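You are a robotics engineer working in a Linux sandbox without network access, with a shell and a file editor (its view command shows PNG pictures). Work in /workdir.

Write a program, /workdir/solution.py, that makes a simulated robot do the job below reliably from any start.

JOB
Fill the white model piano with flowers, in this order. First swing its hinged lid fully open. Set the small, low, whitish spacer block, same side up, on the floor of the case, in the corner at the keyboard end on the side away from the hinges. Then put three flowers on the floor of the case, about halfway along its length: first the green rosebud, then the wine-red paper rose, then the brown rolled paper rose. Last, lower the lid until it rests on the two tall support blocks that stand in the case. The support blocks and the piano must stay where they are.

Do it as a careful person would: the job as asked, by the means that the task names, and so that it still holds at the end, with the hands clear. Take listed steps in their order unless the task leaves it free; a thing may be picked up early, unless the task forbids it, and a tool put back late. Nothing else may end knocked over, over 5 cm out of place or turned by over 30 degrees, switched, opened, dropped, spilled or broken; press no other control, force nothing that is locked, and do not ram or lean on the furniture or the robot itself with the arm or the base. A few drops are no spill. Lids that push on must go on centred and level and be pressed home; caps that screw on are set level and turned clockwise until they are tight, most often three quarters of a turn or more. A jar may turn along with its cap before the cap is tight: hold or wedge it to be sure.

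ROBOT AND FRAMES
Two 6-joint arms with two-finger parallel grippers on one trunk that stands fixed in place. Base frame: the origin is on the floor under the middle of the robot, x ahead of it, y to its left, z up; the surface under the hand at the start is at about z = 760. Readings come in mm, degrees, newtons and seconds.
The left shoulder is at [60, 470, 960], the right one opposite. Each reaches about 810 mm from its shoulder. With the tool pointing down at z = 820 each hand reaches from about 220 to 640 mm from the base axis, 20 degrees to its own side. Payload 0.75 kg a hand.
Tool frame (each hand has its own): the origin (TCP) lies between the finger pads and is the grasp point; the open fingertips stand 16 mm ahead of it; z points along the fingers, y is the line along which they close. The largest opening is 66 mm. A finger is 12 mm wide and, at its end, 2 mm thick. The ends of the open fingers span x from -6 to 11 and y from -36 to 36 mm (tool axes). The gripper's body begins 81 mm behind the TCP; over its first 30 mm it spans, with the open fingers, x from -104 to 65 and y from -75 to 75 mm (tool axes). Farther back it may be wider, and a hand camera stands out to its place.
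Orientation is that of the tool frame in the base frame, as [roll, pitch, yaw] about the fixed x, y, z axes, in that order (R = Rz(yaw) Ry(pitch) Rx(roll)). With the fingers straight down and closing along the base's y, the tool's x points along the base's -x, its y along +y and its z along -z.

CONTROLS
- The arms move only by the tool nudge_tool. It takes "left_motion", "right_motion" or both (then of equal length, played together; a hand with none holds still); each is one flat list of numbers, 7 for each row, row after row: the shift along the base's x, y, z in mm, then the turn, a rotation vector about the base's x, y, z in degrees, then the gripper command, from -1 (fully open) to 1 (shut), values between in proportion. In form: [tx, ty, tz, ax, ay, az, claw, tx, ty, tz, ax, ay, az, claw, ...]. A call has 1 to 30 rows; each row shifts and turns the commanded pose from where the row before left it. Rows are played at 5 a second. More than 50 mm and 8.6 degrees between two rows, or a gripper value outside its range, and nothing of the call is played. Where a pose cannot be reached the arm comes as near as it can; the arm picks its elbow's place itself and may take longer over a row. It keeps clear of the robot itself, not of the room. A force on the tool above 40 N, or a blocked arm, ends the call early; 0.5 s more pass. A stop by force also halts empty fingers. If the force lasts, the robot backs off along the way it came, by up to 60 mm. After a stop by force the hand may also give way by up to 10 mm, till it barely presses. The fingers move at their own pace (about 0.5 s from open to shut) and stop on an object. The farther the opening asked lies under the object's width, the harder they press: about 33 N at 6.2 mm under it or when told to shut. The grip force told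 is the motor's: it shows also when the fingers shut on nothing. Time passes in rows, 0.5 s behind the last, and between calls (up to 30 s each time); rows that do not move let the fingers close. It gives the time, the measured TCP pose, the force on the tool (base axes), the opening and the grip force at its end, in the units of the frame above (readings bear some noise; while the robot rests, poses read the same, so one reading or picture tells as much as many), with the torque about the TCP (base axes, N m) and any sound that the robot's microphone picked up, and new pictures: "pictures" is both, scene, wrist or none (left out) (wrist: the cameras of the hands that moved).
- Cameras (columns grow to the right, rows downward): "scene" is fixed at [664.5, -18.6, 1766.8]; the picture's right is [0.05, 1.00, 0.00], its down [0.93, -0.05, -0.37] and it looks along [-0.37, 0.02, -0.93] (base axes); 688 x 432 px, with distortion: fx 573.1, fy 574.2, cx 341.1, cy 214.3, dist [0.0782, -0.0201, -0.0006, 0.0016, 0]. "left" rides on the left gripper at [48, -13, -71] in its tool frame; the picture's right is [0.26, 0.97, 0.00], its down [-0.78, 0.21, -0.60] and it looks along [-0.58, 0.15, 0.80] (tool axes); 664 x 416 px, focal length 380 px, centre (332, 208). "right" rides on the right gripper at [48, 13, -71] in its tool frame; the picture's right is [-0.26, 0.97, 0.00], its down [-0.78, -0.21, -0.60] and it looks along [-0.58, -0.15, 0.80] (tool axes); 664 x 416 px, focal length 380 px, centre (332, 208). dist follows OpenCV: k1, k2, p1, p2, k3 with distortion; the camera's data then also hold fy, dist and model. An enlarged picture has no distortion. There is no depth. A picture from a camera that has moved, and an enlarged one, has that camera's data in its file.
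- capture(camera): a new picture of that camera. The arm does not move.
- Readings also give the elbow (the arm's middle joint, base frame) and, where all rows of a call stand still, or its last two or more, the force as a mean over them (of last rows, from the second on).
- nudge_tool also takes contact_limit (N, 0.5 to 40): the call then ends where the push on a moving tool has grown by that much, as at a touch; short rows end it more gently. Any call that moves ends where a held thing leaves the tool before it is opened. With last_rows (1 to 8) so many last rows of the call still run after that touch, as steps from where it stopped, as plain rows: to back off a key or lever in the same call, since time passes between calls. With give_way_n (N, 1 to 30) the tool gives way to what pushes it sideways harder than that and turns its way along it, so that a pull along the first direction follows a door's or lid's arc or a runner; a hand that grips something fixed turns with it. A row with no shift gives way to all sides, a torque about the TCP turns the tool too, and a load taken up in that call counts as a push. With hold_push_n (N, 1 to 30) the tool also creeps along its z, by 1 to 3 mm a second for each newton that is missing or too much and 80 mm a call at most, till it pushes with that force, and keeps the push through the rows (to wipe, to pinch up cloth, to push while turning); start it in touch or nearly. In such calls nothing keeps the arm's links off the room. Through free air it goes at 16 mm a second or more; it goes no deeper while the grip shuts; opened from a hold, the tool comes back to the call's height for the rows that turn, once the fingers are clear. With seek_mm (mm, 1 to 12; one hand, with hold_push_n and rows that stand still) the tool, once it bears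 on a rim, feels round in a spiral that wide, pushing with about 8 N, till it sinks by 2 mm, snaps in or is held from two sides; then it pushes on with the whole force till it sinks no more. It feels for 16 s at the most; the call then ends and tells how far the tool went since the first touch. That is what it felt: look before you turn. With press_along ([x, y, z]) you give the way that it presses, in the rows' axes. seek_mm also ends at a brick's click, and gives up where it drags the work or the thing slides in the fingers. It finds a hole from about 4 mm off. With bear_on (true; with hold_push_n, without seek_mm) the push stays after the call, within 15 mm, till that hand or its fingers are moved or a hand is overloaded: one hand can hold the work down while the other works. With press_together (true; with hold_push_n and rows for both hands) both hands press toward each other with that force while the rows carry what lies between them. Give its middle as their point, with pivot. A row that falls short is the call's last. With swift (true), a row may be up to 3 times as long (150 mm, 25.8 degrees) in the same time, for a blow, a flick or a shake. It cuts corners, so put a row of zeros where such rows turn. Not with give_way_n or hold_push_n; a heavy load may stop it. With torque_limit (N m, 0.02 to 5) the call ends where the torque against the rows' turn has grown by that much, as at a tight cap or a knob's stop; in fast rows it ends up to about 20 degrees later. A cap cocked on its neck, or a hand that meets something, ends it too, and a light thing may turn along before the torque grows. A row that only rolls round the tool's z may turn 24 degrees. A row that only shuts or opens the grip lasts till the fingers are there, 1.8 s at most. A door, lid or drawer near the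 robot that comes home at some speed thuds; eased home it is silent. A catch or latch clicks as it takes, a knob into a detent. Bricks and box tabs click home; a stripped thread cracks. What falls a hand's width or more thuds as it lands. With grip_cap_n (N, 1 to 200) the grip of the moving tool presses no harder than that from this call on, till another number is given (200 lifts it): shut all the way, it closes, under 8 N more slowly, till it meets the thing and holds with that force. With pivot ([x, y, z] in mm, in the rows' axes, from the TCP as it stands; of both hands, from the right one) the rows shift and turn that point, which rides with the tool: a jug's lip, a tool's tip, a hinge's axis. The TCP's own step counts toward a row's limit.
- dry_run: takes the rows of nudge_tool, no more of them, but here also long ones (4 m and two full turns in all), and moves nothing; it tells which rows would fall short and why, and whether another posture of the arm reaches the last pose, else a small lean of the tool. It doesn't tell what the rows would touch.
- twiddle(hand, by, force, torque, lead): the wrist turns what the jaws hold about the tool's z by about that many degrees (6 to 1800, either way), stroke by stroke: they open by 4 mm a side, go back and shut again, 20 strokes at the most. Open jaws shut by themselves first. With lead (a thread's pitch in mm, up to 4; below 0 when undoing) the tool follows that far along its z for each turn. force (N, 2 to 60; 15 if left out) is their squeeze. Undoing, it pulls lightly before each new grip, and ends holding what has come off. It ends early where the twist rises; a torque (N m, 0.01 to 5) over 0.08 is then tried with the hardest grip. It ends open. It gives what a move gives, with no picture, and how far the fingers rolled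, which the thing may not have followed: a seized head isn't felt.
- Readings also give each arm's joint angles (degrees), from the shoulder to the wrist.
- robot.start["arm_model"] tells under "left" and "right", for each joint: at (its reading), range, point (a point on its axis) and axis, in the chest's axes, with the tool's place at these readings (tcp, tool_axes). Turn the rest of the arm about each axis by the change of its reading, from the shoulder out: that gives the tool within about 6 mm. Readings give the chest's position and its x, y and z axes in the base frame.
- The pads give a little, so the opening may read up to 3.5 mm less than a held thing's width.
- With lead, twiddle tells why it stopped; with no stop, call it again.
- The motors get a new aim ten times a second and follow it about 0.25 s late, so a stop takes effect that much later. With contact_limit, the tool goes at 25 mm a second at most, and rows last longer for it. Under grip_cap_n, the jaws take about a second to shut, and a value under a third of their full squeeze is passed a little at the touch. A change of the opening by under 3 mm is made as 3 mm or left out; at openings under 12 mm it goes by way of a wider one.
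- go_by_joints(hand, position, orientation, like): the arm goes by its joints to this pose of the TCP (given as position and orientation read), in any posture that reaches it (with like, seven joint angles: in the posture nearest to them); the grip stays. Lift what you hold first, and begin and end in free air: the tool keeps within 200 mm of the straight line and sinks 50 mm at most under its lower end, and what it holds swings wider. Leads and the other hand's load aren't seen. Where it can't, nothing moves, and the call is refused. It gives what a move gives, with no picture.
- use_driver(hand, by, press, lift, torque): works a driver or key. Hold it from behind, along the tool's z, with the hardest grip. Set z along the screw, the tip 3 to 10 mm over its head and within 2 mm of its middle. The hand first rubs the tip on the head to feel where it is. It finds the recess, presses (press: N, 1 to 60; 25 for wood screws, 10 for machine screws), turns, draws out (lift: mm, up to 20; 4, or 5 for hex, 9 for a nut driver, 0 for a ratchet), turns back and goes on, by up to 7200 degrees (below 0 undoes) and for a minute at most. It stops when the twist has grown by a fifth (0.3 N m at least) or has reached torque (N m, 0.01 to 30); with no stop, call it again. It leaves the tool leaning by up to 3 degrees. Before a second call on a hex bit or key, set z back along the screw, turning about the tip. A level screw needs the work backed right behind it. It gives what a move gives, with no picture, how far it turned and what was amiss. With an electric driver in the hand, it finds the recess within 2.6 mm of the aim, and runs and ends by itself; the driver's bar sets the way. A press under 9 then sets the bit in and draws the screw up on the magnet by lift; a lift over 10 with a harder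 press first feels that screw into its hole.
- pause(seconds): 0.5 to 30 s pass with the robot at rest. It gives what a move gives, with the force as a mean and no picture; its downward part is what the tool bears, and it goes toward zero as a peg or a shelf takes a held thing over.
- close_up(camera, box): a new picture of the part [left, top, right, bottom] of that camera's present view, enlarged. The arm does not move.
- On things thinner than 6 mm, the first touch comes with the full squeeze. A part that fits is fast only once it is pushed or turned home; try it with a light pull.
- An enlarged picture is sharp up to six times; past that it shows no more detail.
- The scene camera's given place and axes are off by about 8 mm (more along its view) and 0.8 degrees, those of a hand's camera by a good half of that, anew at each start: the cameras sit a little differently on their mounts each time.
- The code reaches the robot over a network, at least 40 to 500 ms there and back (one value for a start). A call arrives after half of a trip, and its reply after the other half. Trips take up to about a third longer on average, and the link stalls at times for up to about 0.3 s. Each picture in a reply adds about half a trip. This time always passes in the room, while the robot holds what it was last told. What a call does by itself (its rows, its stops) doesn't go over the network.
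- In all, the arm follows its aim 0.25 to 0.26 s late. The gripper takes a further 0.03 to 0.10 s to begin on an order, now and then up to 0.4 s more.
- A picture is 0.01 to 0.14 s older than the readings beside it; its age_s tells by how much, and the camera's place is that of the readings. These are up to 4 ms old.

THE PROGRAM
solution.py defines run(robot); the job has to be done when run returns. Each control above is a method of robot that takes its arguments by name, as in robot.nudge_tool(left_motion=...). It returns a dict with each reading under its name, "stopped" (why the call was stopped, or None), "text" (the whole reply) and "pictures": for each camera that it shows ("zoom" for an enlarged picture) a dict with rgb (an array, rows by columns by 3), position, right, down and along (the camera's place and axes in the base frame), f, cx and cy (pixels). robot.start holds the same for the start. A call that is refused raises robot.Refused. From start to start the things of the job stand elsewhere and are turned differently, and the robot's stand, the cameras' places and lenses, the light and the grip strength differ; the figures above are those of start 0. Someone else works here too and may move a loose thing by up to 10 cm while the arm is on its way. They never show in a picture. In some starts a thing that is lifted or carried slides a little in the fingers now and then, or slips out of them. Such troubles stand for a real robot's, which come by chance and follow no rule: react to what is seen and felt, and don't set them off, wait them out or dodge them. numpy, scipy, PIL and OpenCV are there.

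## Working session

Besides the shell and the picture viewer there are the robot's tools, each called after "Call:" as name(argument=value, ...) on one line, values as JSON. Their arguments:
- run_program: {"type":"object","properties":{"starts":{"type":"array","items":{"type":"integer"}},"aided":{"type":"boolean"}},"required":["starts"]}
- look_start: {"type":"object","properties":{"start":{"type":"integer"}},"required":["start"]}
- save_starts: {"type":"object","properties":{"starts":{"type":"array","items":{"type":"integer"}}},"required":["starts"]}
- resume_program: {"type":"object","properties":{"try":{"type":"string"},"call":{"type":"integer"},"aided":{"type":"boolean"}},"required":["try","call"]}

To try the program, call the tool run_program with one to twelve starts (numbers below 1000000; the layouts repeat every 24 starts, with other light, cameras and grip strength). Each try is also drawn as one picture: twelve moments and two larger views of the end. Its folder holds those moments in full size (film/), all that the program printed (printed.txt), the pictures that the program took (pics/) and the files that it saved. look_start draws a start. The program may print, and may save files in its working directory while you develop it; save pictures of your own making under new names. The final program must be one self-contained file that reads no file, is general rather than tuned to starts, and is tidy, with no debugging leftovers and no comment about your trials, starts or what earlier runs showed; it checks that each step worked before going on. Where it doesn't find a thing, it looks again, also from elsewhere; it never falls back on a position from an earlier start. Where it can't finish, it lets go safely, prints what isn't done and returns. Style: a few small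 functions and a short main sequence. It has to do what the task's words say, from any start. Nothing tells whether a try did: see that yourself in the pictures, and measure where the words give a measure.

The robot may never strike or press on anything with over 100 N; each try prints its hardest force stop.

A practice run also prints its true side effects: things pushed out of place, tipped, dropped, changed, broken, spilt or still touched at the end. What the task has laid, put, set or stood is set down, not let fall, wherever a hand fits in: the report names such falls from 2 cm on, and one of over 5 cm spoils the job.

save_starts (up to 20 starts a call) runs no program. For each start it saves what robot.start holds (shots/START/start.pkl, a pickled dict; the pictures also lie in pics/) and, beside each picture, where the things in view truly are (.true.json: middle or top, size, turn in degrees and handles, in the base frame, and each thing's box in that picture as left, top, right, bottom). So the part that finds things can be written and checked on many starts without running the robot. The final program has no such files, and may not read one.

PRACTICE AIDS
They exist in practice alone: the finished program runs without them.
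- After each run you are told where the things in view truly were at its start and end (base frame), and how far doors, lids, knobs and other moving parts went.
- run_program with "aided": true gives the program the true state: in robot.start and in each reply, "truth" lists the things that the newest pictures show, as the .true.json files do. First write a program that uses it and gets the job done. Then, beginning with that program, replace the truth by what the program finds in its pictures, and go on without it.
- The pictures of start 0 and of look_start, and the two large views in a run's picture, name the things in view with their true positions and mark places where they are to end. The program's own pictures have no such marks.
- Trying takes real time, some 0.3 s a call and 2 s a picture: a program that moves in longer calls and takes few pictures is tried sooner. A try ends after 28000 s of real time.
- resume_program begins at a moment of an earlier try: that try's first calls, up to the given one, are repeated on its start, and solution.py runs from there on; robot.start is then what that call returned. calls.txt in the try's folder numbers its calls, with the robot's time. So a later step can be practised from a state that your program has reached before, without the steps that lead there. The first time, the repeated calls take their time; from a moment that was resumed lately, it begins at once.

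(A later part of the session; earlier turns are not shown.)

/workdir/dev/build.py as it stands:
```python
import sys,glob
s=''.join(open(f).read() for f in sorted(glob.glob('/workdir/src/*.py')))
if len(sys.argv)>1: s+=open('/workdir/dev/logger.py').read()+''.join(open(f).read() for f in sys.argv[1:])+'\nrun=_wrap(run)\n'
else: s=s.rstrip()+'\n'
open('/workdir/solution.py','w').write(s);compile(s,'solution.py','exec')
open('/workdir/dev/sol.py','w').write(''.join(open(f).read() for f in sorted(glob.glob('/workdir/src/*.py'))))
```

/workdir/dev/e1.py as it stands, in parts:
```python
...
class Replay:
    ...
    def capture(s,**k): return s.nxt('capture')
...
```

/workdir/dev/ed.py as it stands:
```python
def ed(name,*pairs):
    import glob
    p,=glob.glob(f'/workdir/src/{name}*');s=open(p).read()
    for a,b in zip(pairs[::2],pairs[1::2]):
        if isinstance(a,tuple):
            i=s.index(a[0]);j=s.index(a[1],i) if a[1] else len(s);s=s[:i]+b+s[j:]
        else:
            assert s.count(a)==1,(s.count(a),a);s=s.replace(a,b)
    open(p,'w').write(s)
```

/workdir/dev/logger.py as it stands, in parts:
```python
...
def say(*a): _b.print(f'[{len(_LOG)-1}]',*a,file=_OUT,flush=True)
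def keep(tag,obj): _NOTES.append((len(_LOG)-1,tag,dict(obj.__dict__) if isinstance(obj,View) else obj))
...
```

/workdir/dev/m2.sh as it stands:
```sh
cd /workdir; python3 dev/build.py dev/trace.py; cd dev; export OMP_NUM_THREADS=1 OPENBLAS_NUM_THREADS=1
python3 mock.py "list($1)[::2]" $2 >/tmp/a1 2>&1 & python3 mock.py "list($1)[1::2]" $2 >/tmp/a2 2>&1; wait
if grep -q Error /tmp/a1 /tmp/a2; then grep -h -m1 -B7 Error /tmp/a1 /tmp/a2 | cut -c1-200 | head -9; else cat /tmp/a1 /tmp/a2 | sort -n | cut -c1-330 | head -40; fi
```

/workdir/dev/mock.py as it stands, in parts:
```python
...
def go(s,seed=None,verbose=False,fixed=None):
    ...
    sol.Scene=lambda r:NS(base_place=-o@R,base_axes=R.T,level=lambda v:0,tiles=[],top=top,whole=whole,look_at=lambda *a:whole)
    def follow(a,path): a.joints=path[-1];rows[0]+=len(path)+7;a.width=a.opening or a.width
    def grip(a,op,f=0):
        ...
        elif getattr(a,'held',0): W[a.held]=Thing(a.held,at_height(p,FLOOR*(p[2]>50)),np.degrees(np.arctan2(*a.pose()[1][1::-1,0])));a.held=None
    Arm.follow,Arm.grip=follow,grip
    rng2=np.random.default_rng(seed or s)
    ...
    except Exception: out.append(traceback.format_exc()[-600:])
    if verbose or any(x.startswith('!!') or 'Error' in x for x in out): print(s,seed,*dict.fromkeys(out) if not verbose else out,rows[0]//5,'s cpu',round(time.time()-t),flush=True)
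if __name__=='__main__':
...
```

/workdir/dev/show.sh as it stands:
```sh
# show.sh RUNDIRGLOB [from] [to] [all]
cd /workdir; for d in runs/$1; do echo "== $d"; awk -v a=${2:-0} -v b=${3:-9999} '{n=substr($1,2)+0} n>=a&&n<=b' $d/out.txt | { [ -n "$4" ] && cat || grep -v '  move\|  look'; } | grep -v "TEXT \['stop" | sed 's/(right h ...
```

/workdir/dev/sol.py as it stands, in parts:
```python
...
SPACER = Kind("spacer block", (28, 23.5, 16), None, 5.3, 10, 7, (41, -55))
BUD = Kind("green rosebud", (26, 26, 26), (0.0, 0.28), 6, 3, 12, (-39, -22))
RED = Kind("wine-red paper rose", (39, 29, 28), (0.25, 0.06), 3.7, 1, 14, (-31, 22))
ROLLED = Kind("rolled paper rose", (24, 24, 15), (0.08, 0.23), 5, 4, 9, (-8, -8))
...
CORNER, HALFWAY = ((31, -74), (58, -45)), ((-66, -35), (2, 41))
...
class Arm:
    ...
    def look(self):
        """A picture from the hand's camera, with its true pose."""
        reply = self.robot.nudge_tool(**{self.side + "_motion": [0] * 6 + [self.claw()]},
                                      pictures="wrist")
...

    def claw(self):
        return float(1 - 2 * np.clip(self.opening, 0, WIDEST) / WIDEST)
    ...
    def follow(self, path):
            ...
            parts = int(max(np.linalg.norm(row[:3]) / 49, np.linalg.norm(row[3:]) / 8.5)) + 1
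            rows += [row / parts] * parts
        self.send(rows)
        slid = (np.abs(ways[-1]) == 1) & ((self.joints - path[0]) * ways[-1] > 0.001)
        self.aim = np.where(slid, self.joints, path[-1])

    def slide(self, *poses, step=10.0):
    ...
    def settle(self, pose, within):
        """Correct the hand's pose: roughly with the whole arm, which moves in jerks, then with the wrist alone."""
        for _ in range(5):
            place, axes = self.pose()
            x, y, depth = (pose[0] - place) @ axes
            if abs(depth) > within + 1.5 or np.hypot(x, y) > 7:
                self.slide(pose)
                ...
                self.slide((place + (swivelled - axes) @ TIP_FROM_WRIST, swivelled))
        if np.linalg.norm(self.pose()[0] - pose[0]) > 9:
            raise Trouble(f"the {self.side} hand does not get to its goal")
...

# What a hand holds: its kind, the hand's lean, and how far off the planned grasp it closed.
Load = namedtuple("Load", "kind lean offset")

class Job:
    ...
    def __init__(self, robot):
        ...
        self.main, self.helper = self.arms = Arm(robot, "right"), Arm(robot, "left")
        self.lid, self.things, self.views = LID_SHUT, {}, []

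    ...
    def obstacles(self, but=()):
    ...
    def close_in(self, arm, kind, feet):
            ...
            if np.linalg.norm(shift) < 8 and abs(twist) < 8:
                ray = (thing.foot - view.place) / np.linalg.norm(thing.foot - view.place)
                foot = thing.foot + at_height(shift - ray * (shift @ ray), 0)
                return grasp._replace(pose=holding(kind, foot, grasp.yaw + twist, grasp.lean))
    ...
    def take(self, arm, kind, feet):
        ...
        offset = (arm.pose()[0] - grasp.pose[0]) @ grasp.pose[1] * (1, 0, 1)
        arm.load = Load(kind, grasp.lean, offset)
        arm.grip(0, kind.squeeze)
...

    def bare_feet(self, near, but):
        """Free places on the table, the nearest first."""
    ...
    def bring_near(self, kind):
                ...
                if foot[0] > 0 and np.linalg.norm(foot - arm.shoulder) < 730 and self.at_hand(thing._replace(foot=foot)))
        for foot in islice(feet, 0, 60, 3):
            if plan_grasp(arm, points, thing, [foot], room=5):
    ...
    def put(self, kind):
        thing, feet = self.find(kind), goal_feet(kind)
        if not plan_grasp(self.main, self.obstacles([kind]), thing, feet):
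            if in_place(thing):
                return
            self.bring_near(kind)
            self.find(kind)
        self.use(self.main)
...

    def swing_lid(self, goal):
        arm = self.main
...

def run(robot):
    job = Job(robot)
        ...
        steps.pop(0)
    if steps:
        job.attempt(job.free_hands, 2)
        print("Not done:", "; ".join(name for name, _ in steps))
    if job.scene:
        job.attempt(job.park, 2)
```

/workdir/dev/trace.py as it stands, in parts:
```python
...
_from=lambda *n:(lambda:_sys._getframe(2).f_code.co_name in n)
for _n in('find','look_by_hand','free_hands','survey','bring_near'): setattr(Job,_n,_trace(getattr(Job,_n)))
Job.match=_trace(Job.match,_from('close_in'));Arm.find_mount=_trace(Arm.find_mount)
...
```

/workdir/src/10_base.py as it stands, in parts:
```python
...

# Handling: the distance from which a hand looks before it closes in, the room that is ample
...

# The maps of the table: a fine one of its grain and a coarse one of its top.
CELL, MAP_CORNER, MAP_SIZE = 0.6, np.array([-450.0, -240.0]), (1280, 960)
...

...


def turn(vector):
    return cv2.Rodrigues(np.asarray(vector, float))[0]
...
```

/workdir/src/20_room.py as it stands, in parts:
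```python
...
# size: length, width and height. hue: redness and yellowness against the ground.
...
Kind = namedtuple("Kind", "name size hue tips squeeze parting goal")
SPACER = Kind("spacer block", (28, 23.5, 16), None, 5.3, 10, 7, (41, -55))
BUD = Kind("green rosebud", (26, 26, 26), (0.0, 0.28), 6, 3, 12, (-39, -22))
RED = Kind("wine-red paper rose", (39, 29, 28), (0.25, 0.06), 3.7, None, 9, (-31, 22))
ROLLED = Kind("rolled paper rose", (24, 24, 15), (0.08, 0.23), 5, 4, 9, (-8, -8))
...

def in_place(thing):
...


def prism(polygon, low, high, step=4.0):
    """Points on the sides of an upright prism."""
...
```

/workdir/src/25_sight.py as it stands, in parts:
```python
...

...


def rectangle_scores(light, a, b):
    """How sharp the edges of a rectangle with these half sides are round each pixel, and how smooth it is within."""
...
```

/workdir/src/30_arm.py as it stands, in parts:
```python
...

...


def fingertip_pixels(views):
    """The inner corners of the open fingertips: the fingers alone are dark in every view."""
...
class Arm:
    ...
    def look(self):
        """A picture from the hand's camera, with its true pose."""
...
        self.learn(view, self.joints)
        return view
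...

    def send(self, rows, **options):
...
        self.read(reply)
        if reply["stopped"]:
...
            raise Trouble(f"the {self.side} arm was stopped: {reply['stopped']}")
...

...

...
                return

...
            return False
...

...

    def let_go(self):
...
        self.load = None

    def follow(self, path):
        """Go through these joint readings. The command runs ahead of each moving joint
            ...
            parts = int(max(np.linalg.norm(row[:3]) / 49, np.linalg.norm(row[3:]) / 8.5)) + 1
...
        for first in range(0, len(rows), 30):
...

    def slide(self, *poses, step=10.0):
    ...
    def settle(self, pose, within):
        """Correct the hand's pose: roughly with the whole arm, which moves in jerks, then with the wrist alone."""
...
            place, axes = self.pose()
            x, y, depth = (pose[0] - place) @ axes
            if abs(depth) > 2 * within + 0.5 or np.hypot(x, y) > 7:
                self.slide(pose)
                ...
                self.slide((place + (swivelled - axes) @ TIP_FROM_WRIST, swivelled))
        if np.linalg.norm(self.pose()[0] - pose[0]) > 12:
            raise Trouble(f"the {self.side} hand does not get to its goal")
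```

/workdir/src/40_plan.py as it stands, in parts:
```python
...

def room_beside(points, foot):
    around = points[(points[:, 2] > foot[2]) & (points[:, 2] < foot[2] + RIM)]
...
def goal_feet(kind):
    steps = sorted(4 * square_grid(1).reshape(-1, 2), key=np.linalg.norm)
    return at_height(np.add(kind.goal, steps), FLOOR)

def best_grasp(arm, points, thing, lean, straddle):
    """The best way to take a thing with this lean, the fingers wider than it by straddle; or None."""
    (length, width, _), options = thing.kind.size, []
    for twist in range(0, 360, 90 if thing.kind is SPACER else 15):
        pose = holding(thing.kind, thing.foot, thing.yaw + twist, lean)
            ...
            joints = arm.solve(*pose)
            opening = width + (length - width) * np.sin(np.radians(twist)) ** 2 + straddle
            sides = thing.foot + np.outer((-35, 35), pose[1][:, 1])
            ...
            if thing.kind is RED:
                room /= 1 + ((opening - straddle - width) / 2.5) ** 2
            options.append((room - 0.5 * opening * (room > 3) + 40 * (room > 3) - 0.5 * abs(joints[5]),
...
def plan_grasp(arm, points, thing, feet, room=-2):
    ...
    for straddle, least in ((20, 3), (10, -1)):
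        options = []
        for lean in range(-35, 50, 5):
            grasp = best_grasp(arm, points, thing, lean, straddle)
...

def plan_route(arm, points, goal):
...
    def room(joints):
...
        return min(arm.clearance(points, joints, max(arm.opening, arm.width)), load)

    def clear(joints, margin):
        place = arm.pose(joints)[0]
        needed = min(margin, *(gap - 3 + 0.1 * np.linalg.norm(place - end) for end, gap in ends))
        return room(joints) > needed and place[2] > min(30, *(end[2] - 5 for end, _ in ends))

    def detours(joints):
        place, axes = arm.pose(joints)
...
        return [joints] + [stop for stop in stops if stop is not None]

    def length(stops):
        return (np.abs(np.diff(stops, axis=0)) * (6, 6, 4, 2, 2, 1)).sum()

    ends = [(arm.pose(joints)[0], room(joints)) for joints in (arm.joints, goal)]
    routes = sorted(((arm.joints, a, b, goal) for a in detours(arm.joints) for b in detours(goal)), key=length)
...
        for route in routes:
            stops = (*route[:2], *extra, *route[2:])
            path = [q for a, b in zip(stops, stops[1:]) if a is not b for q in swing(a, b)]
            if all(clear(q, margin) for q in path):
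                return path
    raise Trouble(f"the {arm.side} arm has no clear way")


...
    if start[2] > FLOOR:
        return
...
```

```bash
cd /workdir/dev && python3 - <<'E'
from ed import ed
ed('10',
 ('# Handling: the distance','# The maps of the table'),
'''# Handling: the distance from which a hand looks before it closes in, the room that is ample
# round it, how high a load passes over the case's floor, and the opening that swings the lid.
HOVER, AMPLE, RISE, LID_JAWS = 45.0, 9.0, 34.0, 46.0

''',
'def turn(vector):','''def unit(vector):
    return vector / np.linalg.norm(vector)


def turn(vector):''')
ed('20',
 ('# tips: the fingertips','Kind = '),
'''# tips: the fingertips' height in the grasp. squeeze: the grip's force, or None for what bears
# only a touch. parting: how much the fingers open to let go. goal: where it goes.
''',
'3.7, 1, 14, (-31, 22))','3.7, None, 9, (-31, 22))',
 ('def in_place','def prism'),
'''def in_place(thing):
    """Whether the thing is where it belongs, and low enough there for the shut lid."""
    (x, y, z), (low, high) = thing.foot, CORNER if thing.kind is SPACER else HALFWAY
    headroom = RIM - FLOOR + (x - HINGE[0]) * np.tan(np.radians(LID_SHUT))
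    return z == FLOOR and low[0] < x < high[0] and low[1] < y < high[1] and thing.kind.size[2] < headroom


''')
ed('25','def rectangle_scores','''def red_at(view, point):
    """Whether the view shows something red at this point."""
    redness = tints(view.rgb) @ (1, -0.7, 0)
    x, y = view.project(point).astype(int)
    return np.percentile(redness[y - 25:y + 25, x - 15:x + 15], 65) - np.median(redness[:120]) > 0.07


def rectangle_scores''')
ed('30',
'def fingertip_pixels','''def claw(opening):
    return 1 - 2 * min(opening, WIDEST) / WIDEST


def fingertip_pixels''',
 ('        reply = self.robot.nudge_tool(**{self.side + "_motion": [0] * 6','        self.learn(view, self.joints)'),
'''        picture = self.grip(self.opening, pictures="wrist")["pictures"][self.side]
        view = View(picture, *self.camera(self.joints, self.errors))
''',
 ('    def claw(self):','    def follow'),
'''    def send(self, rows, **options):
        reply = self.robot.nudge_tool(**{self.side + "_motion": np.ravel(rows).tolist()}, **options)
        self.read(reply)
        if reply["stopped"]:
            self.aim = self.joints + sag(self.joints)
            raise Trouble(f"the {self.side} arm was stopped: {reply['stopped']}")
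        return reply

    def grip(self, *openings, **options):
        """Work the fingers through these openings, the arm at rest."""
        self.opening = openings[-1]
        return self.send([[0] * 6 + [claw(opening)] for opening in openings], **options)

    def pinch(self, width):
        """Tap a frail thing with ever narrower fingers, till they just hold it."""
        for opening in np.arange(width, width - 12, -0.6):
            replies = self.grip(opening + 4, opening + 4, opening, grip_cap_n=200), self.grip(opening)
            force = max(reply[self.side + "_grasp_force"] for reply in replies)
            if force > 0.35 and abs(self.width - opening) < 0.8:
                return

    def holds(self):
        """Whether the load is between the fingers. A mere touch tells nothing: then it looks."""
        kind = self.load.kind
        if not 0.5 * kind.size[1] < self.width < kind.size[0] + 4:
            return False
        return bool(kind.squeeze) or red_at(self.look(), drawn_back(self.pose(), 8)[0])

    def check_load(self):
        if not self.holds():
            raise Trouble(f"the {self.load.kind.name} is not in the {self.side} hand")

    def let_go(self):
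        self.grip(*[self.width + self.load.kind.parting] * 2)
        self.load = None

''',
'''            rows += [row / parts] * parts
        self.send(rows)
        slid = (np.abs(ways[-1]) == 1) & ((self.joints - path[0]) * ways[-1] > 0.001)
        self.aim = np.where(slid, self.joints, path[-1])
''','''            rows += [np.r_[row / parts, claw(self.opening)]] * parts
        for first in range(0, len(rows), 30):
            self.send(rows[first:first + 30])
        short = (path[-1] - self.joints) * (1 - 0.4 * np.abs(ways[-1]))
        self.aim = self.joints + np.clip(short, -JOINT_SLACK - 0.005, JOINT_SLACK + 0.005)
''',
'''        for _ in range(5):
            place, axes = self.pose()
            x, y, depth = (pose[0] - place) @ axes
            if abs(depth) > within + 1.5 or''','''        for _ in range(6):
            place, axes = self.pose()
            x, y, depth = (pose[0] - place) @ axes
            if abs(depth) > 2 * within + 0.5 or''',
'pose[0]) > 9:','pose[0]) > 12:')
ed('40',
 ('def plan_route',None),
'''def plan_route(arm, points, goal):
    """A path to the goal's joint angles on which the hand stays clear, and a load low."""
    def room(joints):
        offsets = arm.pose(joints)[0] - points
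        load = np.maximum(np.hypot(*offsets.T[:2]) - 20, offsets[:, 2] - 7).min() if arm.load else np.inf
        return min(arm.clearance(points, joints, max(arm.opening, arm.width)), load)

    def clear(joints, margin):
        place = arm.pose(joints)[0]
        needed = min(margin, *(gap - 3 + 0.1 * np.linalg.norm(place - end) for end, gap in ends))
        return room(joints) > needed and place[2] > min(30, *(end[2] - 5 for end, _ in ends))

    def detours(joints):
        place, axes = arm.pose(joints)
        homeward = at_height(unit(arm.shoulder - place), 0)
        stops = [arm.solve(at_height(place, z) + back * homeward, axes) for z in (65, 115, 165, 215, 290)
                 for back in (0, z / 2) if z > place[2] - 25 and not (arm.load and (back or z > 165))]
        return [joints] + [stop for stop in stops if stop is not None]

    def length(stops):
        return (np.abs(np.diff(stops, axis=0)) * (6, 6, 4, 2, 2, 1)).sum()

    ends = [(arm.pose(joints)[0], room(joints)) for joints in (arm.joints, goal)]
    routes = sorted(((arm.joints, a, b, goal) for a in detours(arm.joints) for b in detours(goal)), key=length)
    careful = [(22, ()), (12, ()), (6, ()), (6, (arm.rest,)), (2, ())]
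    for margin, extra in [(6, ()), (2, ()), (-4, ())] if arm.load else careful:
        for route in routes:
            stops = (*route[:2], *extra, *route[2:])
            path = [q for a, b in zip(stops, stops[1:]) if a is not b for q in swing(a, b)]
            if all(clear(q, margin) for q in path):
                return path
    raise Trouble(f"the {arm.side} arm has no clear way")


def way_round(arm, points, end):
    """Stops that keep a load over the table, and off the piano for as long as can be."""
    start, joints = arm.pose()[0], (arm.joints, arm.solve(*end))
    if start[2] > FLOOR:
        return
    if end[0][2] > FLOOR:
        stops = [(np.array([110, 0 if end[0][0] < 20 else end[0][1], end[0][2]]), 1)]
    else:
        stops = [(np.array([x, -148, end[0][2]]), (x - start[0]) / (end[0][0] - start[0]))
                 for x in (-135, -50, 35, 115) if start[0] < x < end[0][0] - 30]
    for place, share in stops:
        for axes in (arm.pose(joints[0] + share * (joints[1] - joints[0]))[1], end[1]):
            if arm.reaches((place, axes)) and arm.clearance(points, arm.solve(place, axes), arm.width) > 6:
                yield place, axes
                break


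def round_lid(pitch, angle, gap=0.0):
    """The pose in which the open fingers, pitched down over the keyboard, have the lid's
    edge between them; the lower one lies by gap under the lid."""
    along = lid_axes(LID_OPEN) @ about_z(np.radians(pitch))[:, 1]
    across = unit(np.cross(lid_axes(angle)[:, 2], along))
    axes = np.c_[across, np.cross(along, across), along]
    edge = HINGE + lid_axes(angle) @ (LID_WIDTH - 17, LID[0, 1], 0)
    return edge + axes @ (0, LID_JAWS / 2 - gap, 17), axes


def lid_poses(arm):
    """round_lid with the least pitch at which the arm reaches all of the swing."""
    for pitch in range(40, 62, 2):
        poses = partial(round_lid, pitch)
        if arm.reaches(*[drawn_back(poses(angle, gap), back) for angle in np.linspace(LID_SHUT, LID_OPEN, 8)
                         for gap, back in ((0, 0), (AMPLE, HOVER))]):
            return poses
    raise Trouble("the lid is out of reach")


''')
E
N=14 bash show.sh '037_start56' 0 60
```

```text
== runs/037_start56
[17] survey -> None (15s)
[17] find spacer -> [138. 47.6 0. ] 108 T [138.6 48.1 8. ] tilt 0
[17] find green -> [ 116.2 -120.2 0. ] -57 T [ 118.1 -120.9 13. ] tilt 0
[17] find wine-r -> [113.5 -33.8 0. ] 6 T [116. -36.8 14. ] tilt 0
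[17] find rolled -> [-231.1 -115.1 0. ] -70 T [-231.2 -115.3 8. ] tilt 0
[21] find_mount left -> True
[21] PRINT Trouble: no hand reaches the rolled paper rose
[21] free_hands -> None
[25] find spacer -> [138. 47.6 0. ] 108 T [138.6 48.1 8. ] tilt 0
[25] find green -> [ 116.2 -120.3 0. ] -58 T [ 118.1 -120.9 13. ] tilt 0
[25] find wine-r -> [113.5 -33.8 0. ] 7 T [116. -36.8 14. ] tilt 0
[25] find rolled -> [-231. -115.1 0. ] -76 T [-231.2 -115.3 8. ] tilt 0
[25] plan -> [-231. -115.1 0. ] yaw 29 lean -15 open 44 room 18.0
```

```bash
cd /workdir/dev && python3 - <<'E'
from ed import ed
ed('60',
'''# What a hand holds: its kind, the hand's lean, and how far off the planned grasp it closed.
Load = namedtuple("Load", "kind lean offset")''',
'''# What a hand holds: its kind, the hand's lean, how far off the planned grasp it closed, and where it may go.
Load = namedtuple("Load", "kind lean offset feet")''',
'''                ray = (thing.foot - view.place) / np.linalg.norm(thing.foot - view.place)
''','''                ray = unit(thing.foot - view.place)
''',
('        arm.load = Load(kind, grasp.lean, offset)','    def bare_feet'),
'''        arm.load = Load(kind, grasp.lean, offset, feet)
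        if kind.squeeze:
            arm.grip(*[0] * 10, grip_cap_n=kind.squeeze)
        else:
            arm.pinch(breadth(kind, grasp.yaw - self.things[kind].yaw))
        arm.slide(raised(grasp.pose, RISE if grasp.foot[2] else 25), step=6)
        arm.check_load()

    def set_down(self, arm, feet):
        kind, lean, offset, _ = arm.load
        points = self.obstacles([kind])
        release = best_release(arm, points, kind, feet, lean, arm.width + kind.parting)
        if not release or release.room < -4:
            raise Trouble(f"there is no room to set the {kind.name} down")
        above = raised(release.pose, RISE if release.foot[2] else 20)
        for stop in [*way_round(arm, points, above), above]:
            self.travel(arm, stop)
            arm.look()
            arm.check_load()
        pose = release.pose[0] + above[1] @ offset + UP, above[1]
        arm.settle((at_height(pose[0], above[0][2]), pose[1]), 2)
        arm.slide(raised(pose, 6), step=6)
        arm.settle(raised(pose, 6), 1.5)
        arm.slide(pose, step=3)
        self.release(arm, Thing(kind, release.foot, release.yaw))

    def release(self, arm, thing):
        self.things[thing.kind] = thing
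        arm.let_go()
        arm.slide(raised(arm.pose(), HOVER), step=7)

''',
'islice(feet, 0, 60, 3)','islice(feet, 0, 200, 2)',
'''        if not plan_grasp(self.main, self.obstacles([kind]), thing, feet):
            if in_place(thing):
                return
''','''        if in_place(thing):
            return
        if not plan_grasp(self.main, self.obstacles([kind]), thing, feet):
''',
('    def swing_lid','def run(robot)'),
'''    def see_lid(self):
        self.park()
        angle = lid_angle_in(self.scene.look_at((-20, 0, RIM + 40), 0.8), self.lid)
        self.lid = LID_OPEN if angle > LID_OPEN - 2.5 else LID_SHUT if angle < LID_SHUT + 7 else angle
        return self.lid

    def swing_lid(self, goal):
        if self.see_lid() == goal:
            return
        arm = self.helper
        self.use(arm)
        pose = lid_poses(arm)(self.lid, AMPLE)
        arm.grip(LID_JAWS, grip_cap_n=200)
        self.travel(arm, drawn_back(pose, HOVER))
        arm.look()
        arm.settle(drawn_back(pose, 35), 2)
        arm.slide(pose, step=7)
        self.guide_lid(self.lid, goal)
        if self.see_lid() != goal:
            raise Trouble(f"the lid stands at {self.lid:.0f} degrees, not at {goal:.0f}")

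    def guide_lid(self, start, goal):
        """With the lid between the fingers, ease it to the goal and leave it there."""
        arm, poses = self.helper, lid_poses(self.helper)
        end = min(goal, LID_OPEN - 1)
        arm.slide(*[poses(end + (start - end) * rest ** 1.5) for rest in np.linspace(1, 0, 52)])
        self.lid = goal
        arm.slide(poses(goal, AMPLE), step=1.5)
        arm.slide(drawn_back(poses(goal, AMPLE), HOVER), step=6)

    # ------------------------------------------------------------ troubles

    def free_hand(self, arm):
        """After a trouble: set down what is held or lean the lid open, and draw the hand back."""
        place, axes = arm.pose()
        if arm.load and arm.holds():
            feet = arm.load.feet or list(islice(self.bare_feet(at_height(place, 0), arm.load.kind), 0, 200, 20))
            arm.load = arm.load._replace(feet=None)
            self.set_down(arm, feet)
        elif arm.load:
            self.release(arm, Thing(arm.load.kind, at_height(place, FLOOR if inside(CASE, place) else 0), 0))
        elif arm.opening == LID_JAWS and LID[0, 1] - 15 < place[1] < 0:
            poses = lid_poses(arm)
            self.guide_lid(min(np.arange(LID_SHUT, LID_OPEN), key=lambda angle: np.linalg.norm(poses(angle)[0] - place)),
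                           LID_OPEN)
        elif place[2] < 150:
            arm.slide(drawn_back((place, axes), 30))

    def attempt(self, step, tries=8):
        """Do a step, and again with freed hands after each trouble. Returns whether it worked."""
        for _ in range(tries):
            try:
                for arm in self.arms if self.troubled and self.scene else ():
                    self.free_hand(arm)
                self.troubled = False
                step()
                return True
            except (Trouble, self.robot.Refused) as trouble:
                print("Trouble:", trouble)
                self.troubled = True
        return False


''',
'self.lid, self.things, self.views = LID_SHUT, {}, []','self.lid, self.things, self.views, self.troubled = LID_SHUT, {}, [], False',
('    if steps:\n',None),'''    if job.scene:
        job.attempt(job.park, 4)
    if steps:
        print("Not done:", "; ".join(name for name, _ in steps))
''')
ed('40',
'def room_beside','''def breadth(kind, twist):
    """How wide a thing is between fingers that are turned by twist from across its length."""
    return kind.size[1] + (kind.size[0] - kind.size[1]) * np.sin(np.radians(twist)) ** 2


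def room_beside''',
'''    (length, width, _), options = thing.kind.size, []
''','''    options = []
''',
'opening = width + (length - width) * np.sin(np.radians(twist)) ** 2 + straddle','opening = breadth(thing.kind, twist) + straddle',
'room /= 1 + ((opening - straddle - width) / 2.5) ** 2','room /= 1 + (2 * np.sin(np.radians(twist))) ** 4',
'return at_height(np.add(kind.goal, steps), FLOOR)','return list(at_height(np.add(kind.goal, steps), FLOOR))')
s=open('mock.py').read()
a=s.index('    def follow(a,path)');b=s.index('    Arm.follow,Arm.grip=follow,grip')
s=s[:a]+'''    expo=[0,0,0]
    def follow(a,path):
        if getattr(a,'held',0):
            P=np.array([a.pose(q)[0] for q in [a.joints,*path]]);d=np.linalg.norm(np.diff(P,axis=0),axis=1);P=P[1:]
            expo[0]+=d[top.bare_round(P)<15].sum();expo[1]+=d[inside(CASE*1.1,P)&(P[:,2]>FLOOR+52)].sum();expo[2]=max(expo[2],P[:,2].max())
        a.joints=path[-1];rows[0]+=len(path)+7;a.width=a.opening or a.width
    def grip(a,*ops,**k):
        op=ops[-1];a.opening=a.width=op;p=a.pose()[0]
        if op==0:
            k=min(W,key=lambda k:np.linalg.norm(W[k].foot-p));a.width={SPACER:23,BUD:21,RED:27,ROLLED:23}[k];a.held=k
            if k is SPACER and abs(a.pose()[1][:,1]@about_z(np.radians(W[k].yaw))[:,0])>.7: a.width=27.5
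        elif getattr(a,'held',0): W[a.held]=Thing(a.held,at_height(p,FLOOR*(p[2]>50)),np.degrees(np.arctan2(*a.pose()[1][1::-1,0])));a.held=None
    Arm.pinch=lambda a,w:grip(a,0);sol.red_at=lambda *a:True
'''+s[b:]
s=s.replace("rows[0]//5,'s cpu'","np.round(expo).astype(int).tolist(),rows[0]//5,'s cpu'").replace("if verbose or any(","if verbose or expo[0]>30 or expo[1]>0 or any(")
open('mock.py','w').write(s)
s=open('trace.py').read().replace("'free_hands'","'free_hand'");open('trace.py','w').write(s)
E
time bash m2.sh 'range(24)'
```

```text
0 None r-15 18 > 9[  20 -150] | s -5  9 > 3 | g-35 15 > 8 | w-15 16 > 4 | r-25 16 > 7 | [0, 59, 165] 248 s cpu 3
1 None r-35  5 > 9[  10 -150] | s  0 18 > 3 | g-20 15 > 5 | w-20 18 > 4 | r-25 17 > 7 | [0, 66, 165] 241 s cpu 3
2 None r-15 18 > 9[  60 -150] | s 10 18 > 3 | g 35 15 > 5 | w 30 17 >-0 | r 30 18 > 5 | [0, 45, 165] 243 s cpu 3
3 None r-20 18 > 9[  20 -150] | s  5 14 > 4 | g-20 13 > 5 | w-30 17 > 5 | r 20 12 > 9 | [0, 72, 165] 243 s cpu 3
4 None r-20 18 > 8[ 100 -130] | s -5 11 > 4 | g-25 18 > 6 | w-25 17 > 5 | r 15 18 > 6 | [0, 0, 122] 231 s cpu 4
5 None r-15 18 > 9[  60 -150] | s 10  9 > 3 | g-35 16 > 7 | w 35 11 > 1 | r 20 16 > 8 | [0, 0, 123] 246 s cpu 3
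6 None r-20 18 > 9[  30 -150] | s -5 16 > 4 | g-20 17 > 5 | w-15 18 > 4 | r 30 18 > 8 | [24, 76, 165] 237 s cpu 4
7 None r-15 18 > 9[  10 -150] | s -5 18 > 4 | g-25 11 > 6 | w-15 17 > 4 | r 35 14 > 6 | [0, 131, 165] 234 s cpu 4
8 None r-15 18 > 9[  60 -150] | s -5 18 > 4 | g-30 15 > 7 | w-30 17 > 5 | r 20 18 > 9 | [0, 0, 122] 239 s cpu 4
9 None r-15 18 > 9[  50 -150] | s 10 12 > 3 | g 30 16 > 5 | w 30 17 > 5 | r 25 18 > 8 | [0, 51, 165] 230 s cpu 3
10 None r-15 18 > 9[  20 -150] | s 10 17 > 3 | g-25 11 > 6 | w-25 18 > 5 | r 25 17 > 8 | [0, 80, 165] 236 s cpu 4
11 None r-15 18 > 9[  30 -150] | s 10  9 > 3 | g-25  7 > 6 | w 35 16 > 5 | r 25 18 > 8 | [0, 0, 122] 236 s cpu 4
12 None r 45 10 > 9[  10 -150] | s 20 18 > 1 | g-35  8 > 8 | w-15 18 > 4 | r-35 15 > 7 | [0, 115, 165] 238 s cpu 3
13 None r-15 18 > 9[  20 -150] | s  0 16 > 3 | g 30 17 > 5 | w-25 11 > 5 | r 20 12 > 7 | [0, 77, 165] 240 s cpu 3
14 None r 20 18 > 9[ 140 -105] | s -5 15 > 3 | g-35 14 > 8 | w-15 18 > 4 | r 15 18 > 6 | [0, 0, 121] 237 s cpu 5
15 None r-15 17 > 9[  10 -150] | s 20  6 >-0 | g-25  4 > 6 | w-25  5 > 5 | r 35 14 > 6 | [107, 34, 165] 241 s cpu 3
16 None r-15 18 > 9[  20 -150] | s  5  4 > 3 | g-20 13 > 5 | w-15  8 > 4 | r 30 18 > 8 | [0, 79, 165] 252 s cpu 3
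17 None r-20 17 > 9[  20 -150] | s -5 14 > 3 | g-25 13 > 6 | w 30  7 > 5 | r 30 18 > 8 | [0, 75, 165] 255 s cpu 4
18 None r-15 18 > 9[  20 -150] | s 10  7 > 3 | g-20 16 > 5 | w-15 17 > 4 | r 25 17 > 8 | [0, 72, 165] 241 s cpu 3
19 None r 15 11 > 3[ 140 -145] | s 10 18 > 3 | g 35  9 > 6 | w-30 17 > 5 | r 20 14 > 9 | [0, 0, 165] 216 s cpu 5
20 None r-15 18 > 9[  10 -150] | s  0 18 > 3 | g 30 13 > 5 | w-30 14 > 5 | r 35 14 > 8 | [0, 131, 165] 224 s cpu 3
21 None r 30 18 > 5[180 -70] | s -5  9 > 4 | g-20 16 > 5 | w 30  5 > 5 | r 15 18 > 6 | [0, 0, 165] 232 s cpu 9
22 None r-10 18 > 9[  10 -200] | s -5 17 > 3 | g-25 18 > 6 | w-25 15 > 5 | r 15 18 > 6 | [0, 97, 165] 248 s cpu 3
23 None r-25 18 > 9[  20 -150] | s -5 18 > 4 | g-25 10 > 6 | w 40  4 > 2 | r 25 17 > 9 | [0, 81, 165] 246 s cpu 3
real	0m47.127s
user	1m28.475s
sys	0m0.132s
```

```bash
cd /workdir/dev && python3 - <<'E'
s=open('mock.py').read()
s=s.replace("        a.joints=path[-1];rows","            if P[:,2].max()>135 or top.bare_round(P).min()<10: out.append(f'HIGH{a.pose()[0].round().astype(int).tolist()}{P[-1].round().astype(int).tolist()} {P[:,2].max():.0f} e{top.bare_round(P).min():.0f}')\n        a.joints=path[-1];rows")
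open('mock.py','w').write(s)
E
python3 mock.py '[0,2,6,7,12,15,19,21]' | cut -c1-300
```

```text
0 None r-15 18 > 9[  20 -150] | s -5  9 > 3 | g-35 15 > 8 | w-15 16 > 4 | r-25 16 > 7 | HIGH[20, -149, 31][110, 0, 115] 165 e27 [0, 59, 165] 248 s cpu 4
2 None r-15 18 > 9[  60 -150] | s 10 18 > 3 | g 35 15 > 5 | w 30 17 >-0 | r 30 18 > 5 | HIGH[60, -149, 32][110, 0, 116] 165 e27 [0, 45, 165] 243 s cpu 3
6 None r-20 18 HIGH[-58, -168, 7][-58, -168, 31] 31 e9 > 9[  30 -150] | s -5 16 > 4 | g-20 17 > 5 | w-15 18 > 4 | r 30 18 > 8 | HIGH[30, -149, 32][110, 0, 116] 165 e27 [24, 76, 165] 237 s cpu 4
7 None r-15 18 > 9[  10 -150] | s -5 18 > 4 | g-25 11 > 6 | w-15 17 > 4 | r 35 14 > 6 | HIGH[10, -149, 32][-5, -4, 116] 165 e27 [0, 131, 165] 234 s cpu 4
12 None r 45 10 > 9[  10 -150] | s 20 18 > 1 | g-35  8 > 8 | w-15 18 > 4 | r-35 15 > 7 | HIGH[10, -150, 32][-9, -12, 116] 165 e26 [0, 115, 165] 238 s cpu 3
15 None r-15 17 > 9[  10 -150] | s 20  6 >-0 | g-25  4 > 6 | HIGH[97, -163, 32][110, 0, 116] 165 e14 w-25  5 > 5 | r 35 14 > 6 | HIGH[10, -149, 32][110, 0, 116] 165 e27 [107, 34, 165] 241 s cpu 3
19 None r 15 11 > 3[ 140 -145] | HIGH[-113, -104, 31][140, -145, 26] 165 e32 s 10 18 > 3 | g 35  9 > 6 | w-30 17 > 5 | r 20 14 > 9 | [0, 0, 165] 216 s cpu 5
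21 None r 30 18 > 5[180 -70] | HIGH[35, -148, 26][180, -69, 26] 165 e29 s -5  9 > 4 | g-20 16 > 5 | w 30  5 > 5 | r 15 18 > 6 | [0, 0, 165] 232 s cpu 9
```

```bash
cd /workdir/dev && python3 - <<'E'
from ed import ed
ed('40',('def way_round','def round_lid'),
'''def way_round(arm, points, end):
    """Stops that keep a load low over the table, and off the piano for as long as can be."""
    def bearing(place):
        return np.arctan2(place[0], -place[1])

    def free(pose):
        return arm.reaches(pose) and arm.clearance(points, arm.solve(*pose), arm.width) > 6

    start, first, last = arm.pose()[0], arm.joints, arm.solve(*end)
    if start[2] > FLOOR:
        return []
    entry = np.array([110, 0 if end[0][0] < 20 else end[0][1], end[0][2]]) if end[0][2] > FLOOR else end[0]
    stops = []
    for place in LANE:
        if bearing(start) + 0.15 < bearing(place) < bearing(entry) - 0.15:
            even = first + (last - first) * (bearing(place) - bearing(start)) / (bearing(entry) - bearing(start))
            poses = [(at_height(place, z), hand_axes(yaw, arm.load.lean)) for z in (28, 60) for yaw in range(0, 360, 15)]
            stops.append(best((-np.linalg.norm(arm.solve(*pose) - even) - pose[0][2] / 40, pose)
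                              for pose in poses if free(pose)))
    if entry[2] > FLOOR:
        stops.append((entry, end[1]))
    return [stop for stop in stops if stop and free(stop)]


''')
ed('10','''
# The maps of the table''','''# The way on which loads pass round the keyboard.
LANE = [(-125, -145), (-50, -148), (35, -148), (108, -143)]

# The maps of the table''')
E
bash m2.sh 'range(24)' | cut -c1-250
```

```text
0 None r-15 18 > 9[  20 -150] | s -5  9 > 3 | g-35 15 > 8 | w-15 16 > 4 | r-25 16 > 7 | [0, 0, 121] 251 s cpu 4
1 None r-35  5 > 9[  10 -150] | s  0 18 > 3 | g-20 15 > 5 | w-20 18 > 4 | r-25 17 > 7 | [0, 0, 121] 244 s cpu 3
2 None r-15 18 > 9[  60 -150] | s 10 18 > 3 | g 35 15 > 5 | w 30 17 >-0 | r 30 18 > 5 | [0, 0, 122] 243 s cpu 3
3 None r-20 18 > 9[  20 -150] | s  5 14 > 4 | g-20 13 > 5 | w-30 17 > 5 | r 20 12 > 9 | [0, 0, 122] 245 s cpu 4
4 None r-20 18 > 8[ 100 -130] | s -5 11 > 4 | g-25 18 > 6 | w-25 17 > 5 | r 15 18 > 6 | [0, 0, 122] 232 s cpu 4
5 None r-15 18 > 9[  60 -150] | HIGH[-125, -145, 28][-50, -148, 60] 165 e28 s 10  9 > 3 | g-35 16 > 7 | w 35 11 > 1 | r 20 16 > 8 | [0, 0, 165] 249 s cpu 3
6 None r-20 18 HIGH[-58, -168, 7][-58, -168, 31] 31 e9 > 9[  30 -150] | s -5 16 > 4 | g-20 17 > 5 | w-15 18 > 4 | r 30 18 > 8 | HIGH[108, -143, 28][110, 0, 116] 165 e34 [24, 0, 165] 241 s cpu 4
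7 None r-15 18 > 9[  10 -150] | HIGH[-125, -145, 28][-50, -148, 60] 165 e29 s -5 18 > 4 | g-25 11 > 6 | w-15 17 > 4 | r 35 14 > 6 | HIGH[35, -148, 28][108, -143, 28] 165 e28 HIGH[108, -143, 28][-5, -4, 116] 165 e34 [0, 104, 165] 242 s cpu 4
8 None r-15 18 > 9[  60 -150] | HIGH[-125, -145, 28][-50, -148, 60] 165 e29 s -5 18 > 4 | g-30 15 > 7 | w-30 17 > 5 | r 20 18 > 9 | [0, 0, 165] 241 s cpu 4
9 None r-15 18 > 9[  50 -150] | s 10 12 > 3 | g 30 16 > 5 | w 30 17 > 5 | r 25 18 > 8 | [0, 0, 122] 231 s cpu 4
10 None r-15 18 > 9[  20 -150] | s 10 17 > 3 | g-25 11 > 6 | w-25 18 > 5 | r 25 17 > 8 | [0, 0, 122] 236 s cpu 4
11 None r-15 18 > 9[  30 -150] | HIGH[-125, -145, 28][-50, -148, 60] 165 e29 s 10  9 > 3 | g-25  7 > 6 | w 35 16 > 5 | r 25 18 > 8 | [0, 0, 165] 237 s cpu 4
12 None r 45 10 > 9[  10 -150] | s 20 18 > 1 | g-35  8 > 8 | w-15 18 > 4 | r-35 15 > 7 | HIGH[108, -143, 28][-9, -12, 116] 165 e34 [0, 105, 165] 242 s cpu 3
13 None r-15 18 > 9[  20 -150] | s  0 16 > 3 | g 30 17 > 5 | w-25 11 > 5 | r 20 12 > 7 | [0, 0, 122] 241 s cpu 3
14 None r 20 18 > 9[ 140 -105] | s -5 15 > 3 | g-35 14 > 8 | w-15 18 > 4 | r 15 18 > 6 | [0, 0, 121] 237 s cpu 5
15 None r-15 17 > 9[  10 -150] | s 20  6 >-0 | g-25  4 > 6 | HIGH[97, -163, 32][110, 0, 116] 165 e14 w-25  5 > 5 | r 35 14 > 6 | HIGH[35, -148, 28][108, -143, 28] 165 e28 HIGH[108, -143, 28][110, 0, 116] 165 e34 [107, 0, 165] 248 s cpu 3
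16 None r-15 18 > 9[  20 -150] | HIGH[-125, -145, 28][-50, -148, 60] 165 e29 s  5  4 > 3 | g-20 13 > 5 | w-15  8 > 4 | r 30 18 > 8 | HIGH[108, -143, 28][110, 0, 115] 165 e34 [0, 0, 165] 257 s cpu 3
17 None r-20 17 > 9[  20 -150] | s -5 14 > 3 | g-25 13 > 6 | w 30  7 > 5 | r 30 18 > 8 | HIGH[108, -143, 28][110, 0, 116] 165 e34 [0, 0, 165] 259 s cpu 4
18 None r-15 18 > 9[  20 -150] | s 10  7 > 3 | g-20 16 > 5 | w-15 17 > 4 | r 25 17 > 8 | [0, 0, 122] 241 s cpu 3
19 None r 15 11 > 3[ 140 -145] | s 10 18 > 3 | g 35  9 > 6 | w-30 17 > 5 | r 20 14 > 9 | [0, 0, 123] 220 s cpu 5
20 None r-15 18 > 9[  10 -150] | s  0 18 > 3 | g 30 13 > 5 | w-30 14 > 5 | r 35 14 > 8 | HIGH[35, -148, 28][108, -143, 28] 165 e28 HIGH[108, -143, 28][-9, -4, 116] 165 e34 [0, 105, 165] 232 s cpu 3
21 None r 30 18 > 5[180 -70] | s -5  9 > 4 | g-20 16 > 5 | w 30  5 > 5 | r 15 18 > 6 | [0, 0, 122] 237 s cpu 9
22 None r-10 18 > 9[  10 -200] | s -5 17 > 3 | g-25 18 > 6 | HIGH[108, -143, 60][110, 0, 116] 165 e83 w-25 15 > 5 | r 15 18 > 6 | [0, 0, 165] 256 s cpu 4
23 None r-25 18 > 9[  20 -150] | s -5 18 > 4 | g-25 10 > 6 | w 40  4 > 2 | r 25 17 > 9 | [0, 0, 122] 246 s cpu 3
```

```bash
cd /workdir/dev && python3 - <<'E'
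from ed import ed
ed('40',('def way_round','def round_lid'),
'''def stop_at(arm, points, place, joints):
    """A free pose at this place that keeps the load upright, near these joint angles; or None."""
    options = []
    for yaw in range(0, 360, 15):
        pose = place, hand_axes(yaw, arm.load.lean)
        if arm.reaches(pose):
            room = arm.clearance(points, arm.solve(*pose), 0)
            if room > AMPLE:
                options.append((min(room, 30) / 10 - np.linalg.norm(arm.solve(*pose) - joints), pose))
    return best(options)


def way_round(arm, points, end):
    """Stops that keep a load low over the table, and off the piano for as long as can be."""
    start, first, last = arm.pose()[0], arm.joints, arm.solve(*end)
    if start[2] > FLOOR:
        return []
    entry = np.array([110, 0 if end[0][0] < 20 else end[0][1], end[0][2]]) if end[0][2] > FLOOR else end[0]
    begin, finish, *bearings = (np.arctan2(place[0], -place[1]) for place in (start, entry, *LANE))
    stops = [stop_at(arm, points, place, first + (last - first) * (bearing - begin) / (finish - begin))
             for place, bearing in zip(LANE, bearings) if begin + 0.15 < bearing < finish - 0.15]
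    if entry[2] > FLOOR:
        stops.append(stop_at(arm, points, entry, last))
    return [stop for stop in stops if stop]


''')
ed('10','LANE = [(-125, -145), (-50, -148), (35, -148), (108, -143)]','LANE = np.array([(-125, -145, 30), (-50, -148, 30), (35, -148, 30), (108, -143, 30)], float)')
E
bash m2.sh 'range(24)' | grep HIGH | cut -c1-250
```

```text
0 None r-15 18 > 9[  20 -150] | s -5  9 > 3 | g-35 15 > 8 | HIGH[105, -49, 33][110, 0, 117] 165 e94 w-15 16 > 4 | r-25 16 > 7 | [0, 0, 165] 251 s cpu 4
6 None r-20 18 HIGH[-58, -168, 7][-58, -168, 31] 31 e9 > 9[  30 -150] | s -5 16 > 4 | g-20 17 > 5 | w-15 18 > 4 | r 30 18 > 8 | HIGH[108, -143, 30][110, 0, 116] 165 e34 [24, 0, 165] 241 s cpu 4
7 None r-15 18 > 9[  10 -150] | s -5 18 > 4 | g-25 11 > 6 | w-15 17 > 4 | r 35 14 > 6 | HIGH[108, -143, 30][110, 0, 116] 165 e34 [0, 40, 165] 242 s cpu 4
9 None r-15 18 > 9[  50 -150] | s 10 12 > 3 | g 30 16 > 5 | w 30 17 > 5 | r 25 18 > 8 | HIGH[108, -143, 30][110, 0, 115] 165 e34 [0, 0, 165] 235 s cpu 3
10 None r-15 18 > 9[  20 -150] | s 10 17 > 3 | g-25 11 > 6 | w-25 18 > 5 | r 25 17 > 8 | HIGH[108, -143, 30][110, 0, 115] 165 e34 [0, 0, 165] 241 s cpu 4
11 None r-15 18 > 9[  30 -150] | s 10  9 > 3 | g-25  7 > 6 | w 35 16 > 5 | r 25 18 > 8 | HIGH[108, -143, 30][110, 0, 115] 165 e34 [0, 0, 165] 241 s cpu 4
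12 None r 45 10 > 9[  10 -150] | s 20 18 > 1 | g-35  8 > 8 | w-15 18 > 4 | r-35 15 > 7 | HIGH[108, -143, 30][110, 0, 116] 165 e34 [0, 0, 165] 242 s cpu 3
15 None r-15 17 > 9[  10 -150] | s 20  6 >-0 | g-25  4 > 6 | HIGH[97, -163, 32][110, 0, 116] 165 e14 w-25  5 > 5 | r 35 14 > 6 | HIGH[108, -143, 30][110, 0, 116] 165 e34 [107, 0, 165] 248 s cpu 3
16 None r-15 18 > 9[  20 -150] | s  5  4 > 3 | g-20 13 > 5 | w-15  8 > 4 | r 30 18 > 8 | HIGH[108, -143, 30][110, 0, 115] 165 e34 [0, 0, 165] 255 s cpu 3
17 None r-20 17 > 9[  20 -150] | s -5 14 > 3 | g-25 13 > 6 | w 30  7 > 5 | r 30 18 > 8 | HIGH[108, -143, 30][110, 0, 116] 165 e34 [0, 0, 165] 260 s cpu 4
18 None r-15 18 > 9[  20 -150] | s 10  7 > 3 | g-20 16 > 5 | w-15 17 > 4 | r 25 17 > 8 | HIGH[108, -143, 30][110, 0, 115] 165 e34 [0, 0, 165] 245 s cpu 4
20 None r-15 18 > 9[  10 -150] | s  0 18 > 3 | g 30 13 > 5 | w-30 14 > 5 | r 35 14 > 8 | HIGH[108, -143, 30][110, 0, 116] 165 e34 [0, 40, 165] 232 s cpu 3
23 None r-25 18 > 9[  20 -150] | s -5 18 > 4 | g-25 10 > 6 | w 40  4 > 2 | r 25 17 > 9 | HIGH[108, -143, 30][110, 0, 115] 165 e34 [0, 0, 165] 252 s cpu 3
```

```bash
cd /workdir/dev && python3 - <<'E'
from ed import ed
ed('40','np.array([110, 0 if','np.array([122, 0 if')
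ed('10','(108, -143, 30)','(122, -140, 30)')
E
bash m2.sh 'range(24)' | grep 'HIGH\|!!' | cut -c1-250
cat > x20.py <<'E'

def run(robot):
    j=Job(robot);j.survey();a=j.helper
    def lid():
        j.robot.capture(camera='scene');t=[t for t in _LOG[-1][2]['truth'] if t['name'] in('piano lid','model piano')];say('LIDTRUE',t)
    def shot(tag):
        v=j.scene.look_at((-20,0,RIM+40),.8);keep('lid%s'%tag,v)
    shot(12);j.use(a);P=lid_poses(a);say('pitch',P.args)
    pose=P(12,AMPLE);a.grip(LID_JAWS,grip_cap_n=200);j.travel(a,drawn_back(pose,HOVER));a.look();a.settle(drawn_back(pose,35),2);a.slide(pose,step=7);a.look();lid()
    last=12
    for ang in(16,22,35,60,80,86,90,93):
        a.slide(*[P(x) for x in np.linspace(last,ang,int((ang-last)/2)+2)]);last=ang;shot(ang);lid()
    a.look();j.guide_lid(93,96);j.park();shot(96);lid()
    sol_see=Job.see_lid
    Job.see_lid=lambda s:(s.park(),shot('x%d'%s.lid),lid(),s.lid)[-1]
    for g in(12,96,12): j.swing_lid(g)
E
cd .. && python3 dev/build.py dev/x20.py
```

```text
6 None r-20 18 HIGH[-58, -168, 7][-58, -168, 31] 31 e9 > 9[  30 -150] | s -5 16 > 4 | g-20 17 > 5 | w-15 18 > 4 | r 30 18 > 8 | HIGH[122, -140, 30][122, 0, 115] 165 e37 [24, 0, 165] 242 s cpu 4
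7 None r-15 18 > 9[  10 -150] | s -5 18 > 4 | g-25 11 > 6 | w-15 17 > 4 | r 35 14 > 6 | HIGH[122, -140, 30][122, 0, 116] 165 e36 [0, 0, 165] 242 s cpu 4
9 None r-15 18 > 9[  50 -150] | s 10 12 > 3 | g 30 16 > 5 | w 30 17 > 5 | r 25 18 > 8 | HIGH[122, -140, 30][122, 0, 115] 165 e37 [0, 0, 165] 236 s cpu 3
10 None r-15 18 > 9[  20 -150] | s 10 17 > 3 | g-25 11 > 6 | w-25 18 > 5 | r 25 17 > 8 | HIGH[122, -140, 30][122, 0, 115] 165 e37 [0, 0, 165] 242 s cpu 4
11 None r-15 18 > 9[  30 -150] | s 10  9 > 3 | g-25  7 > 6 | w 35 16 > 5 | r 25 18 > 8 | HIGH[122, -140, 30][122, 0, 115] 165 e37 [0, 0, 165] 242 s cpu 4
16 None r-15 18 > 9[  20 -150] | s  5  4 > 3 | g-20 13 > 5 | w-15  8 > 4 | r 30 18 > 8 | HIGH[122, -140, 30][122, 0, 116] 165 e37 [0, 0, 165] 259 s cpu 3
17 None r-20 17 > 9[  20 -150] | s -5 14 > 3 | g-25 13 > 6 | w 30  7 > 5 | r 30 18 > 8 | HIGH[122, -140, 30][122, 0, 115] 165 e37 [0, 0, 165] 261 s cpu 4
18 None r-15 18 > 9[  20 -150] | s 10  7 > 3 | g-20 16 > 5 | w-15 17 > 4 | r 25 17 > 8 | HIGH[122, -140, 30][122, 0, 115] 165 e37 [0, 0, 165] 249 s cpu 3
22 None r-10 18 > 9[  10 -200] | s -5 17 > 3 | g-25 18 > 6 | HIGH[44, -151, 32][122, 0, 116] 165 e76 w-25 15 > 5 | r 15 18 > 6 | [0, 32, 165] 252 s cpu 3
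```

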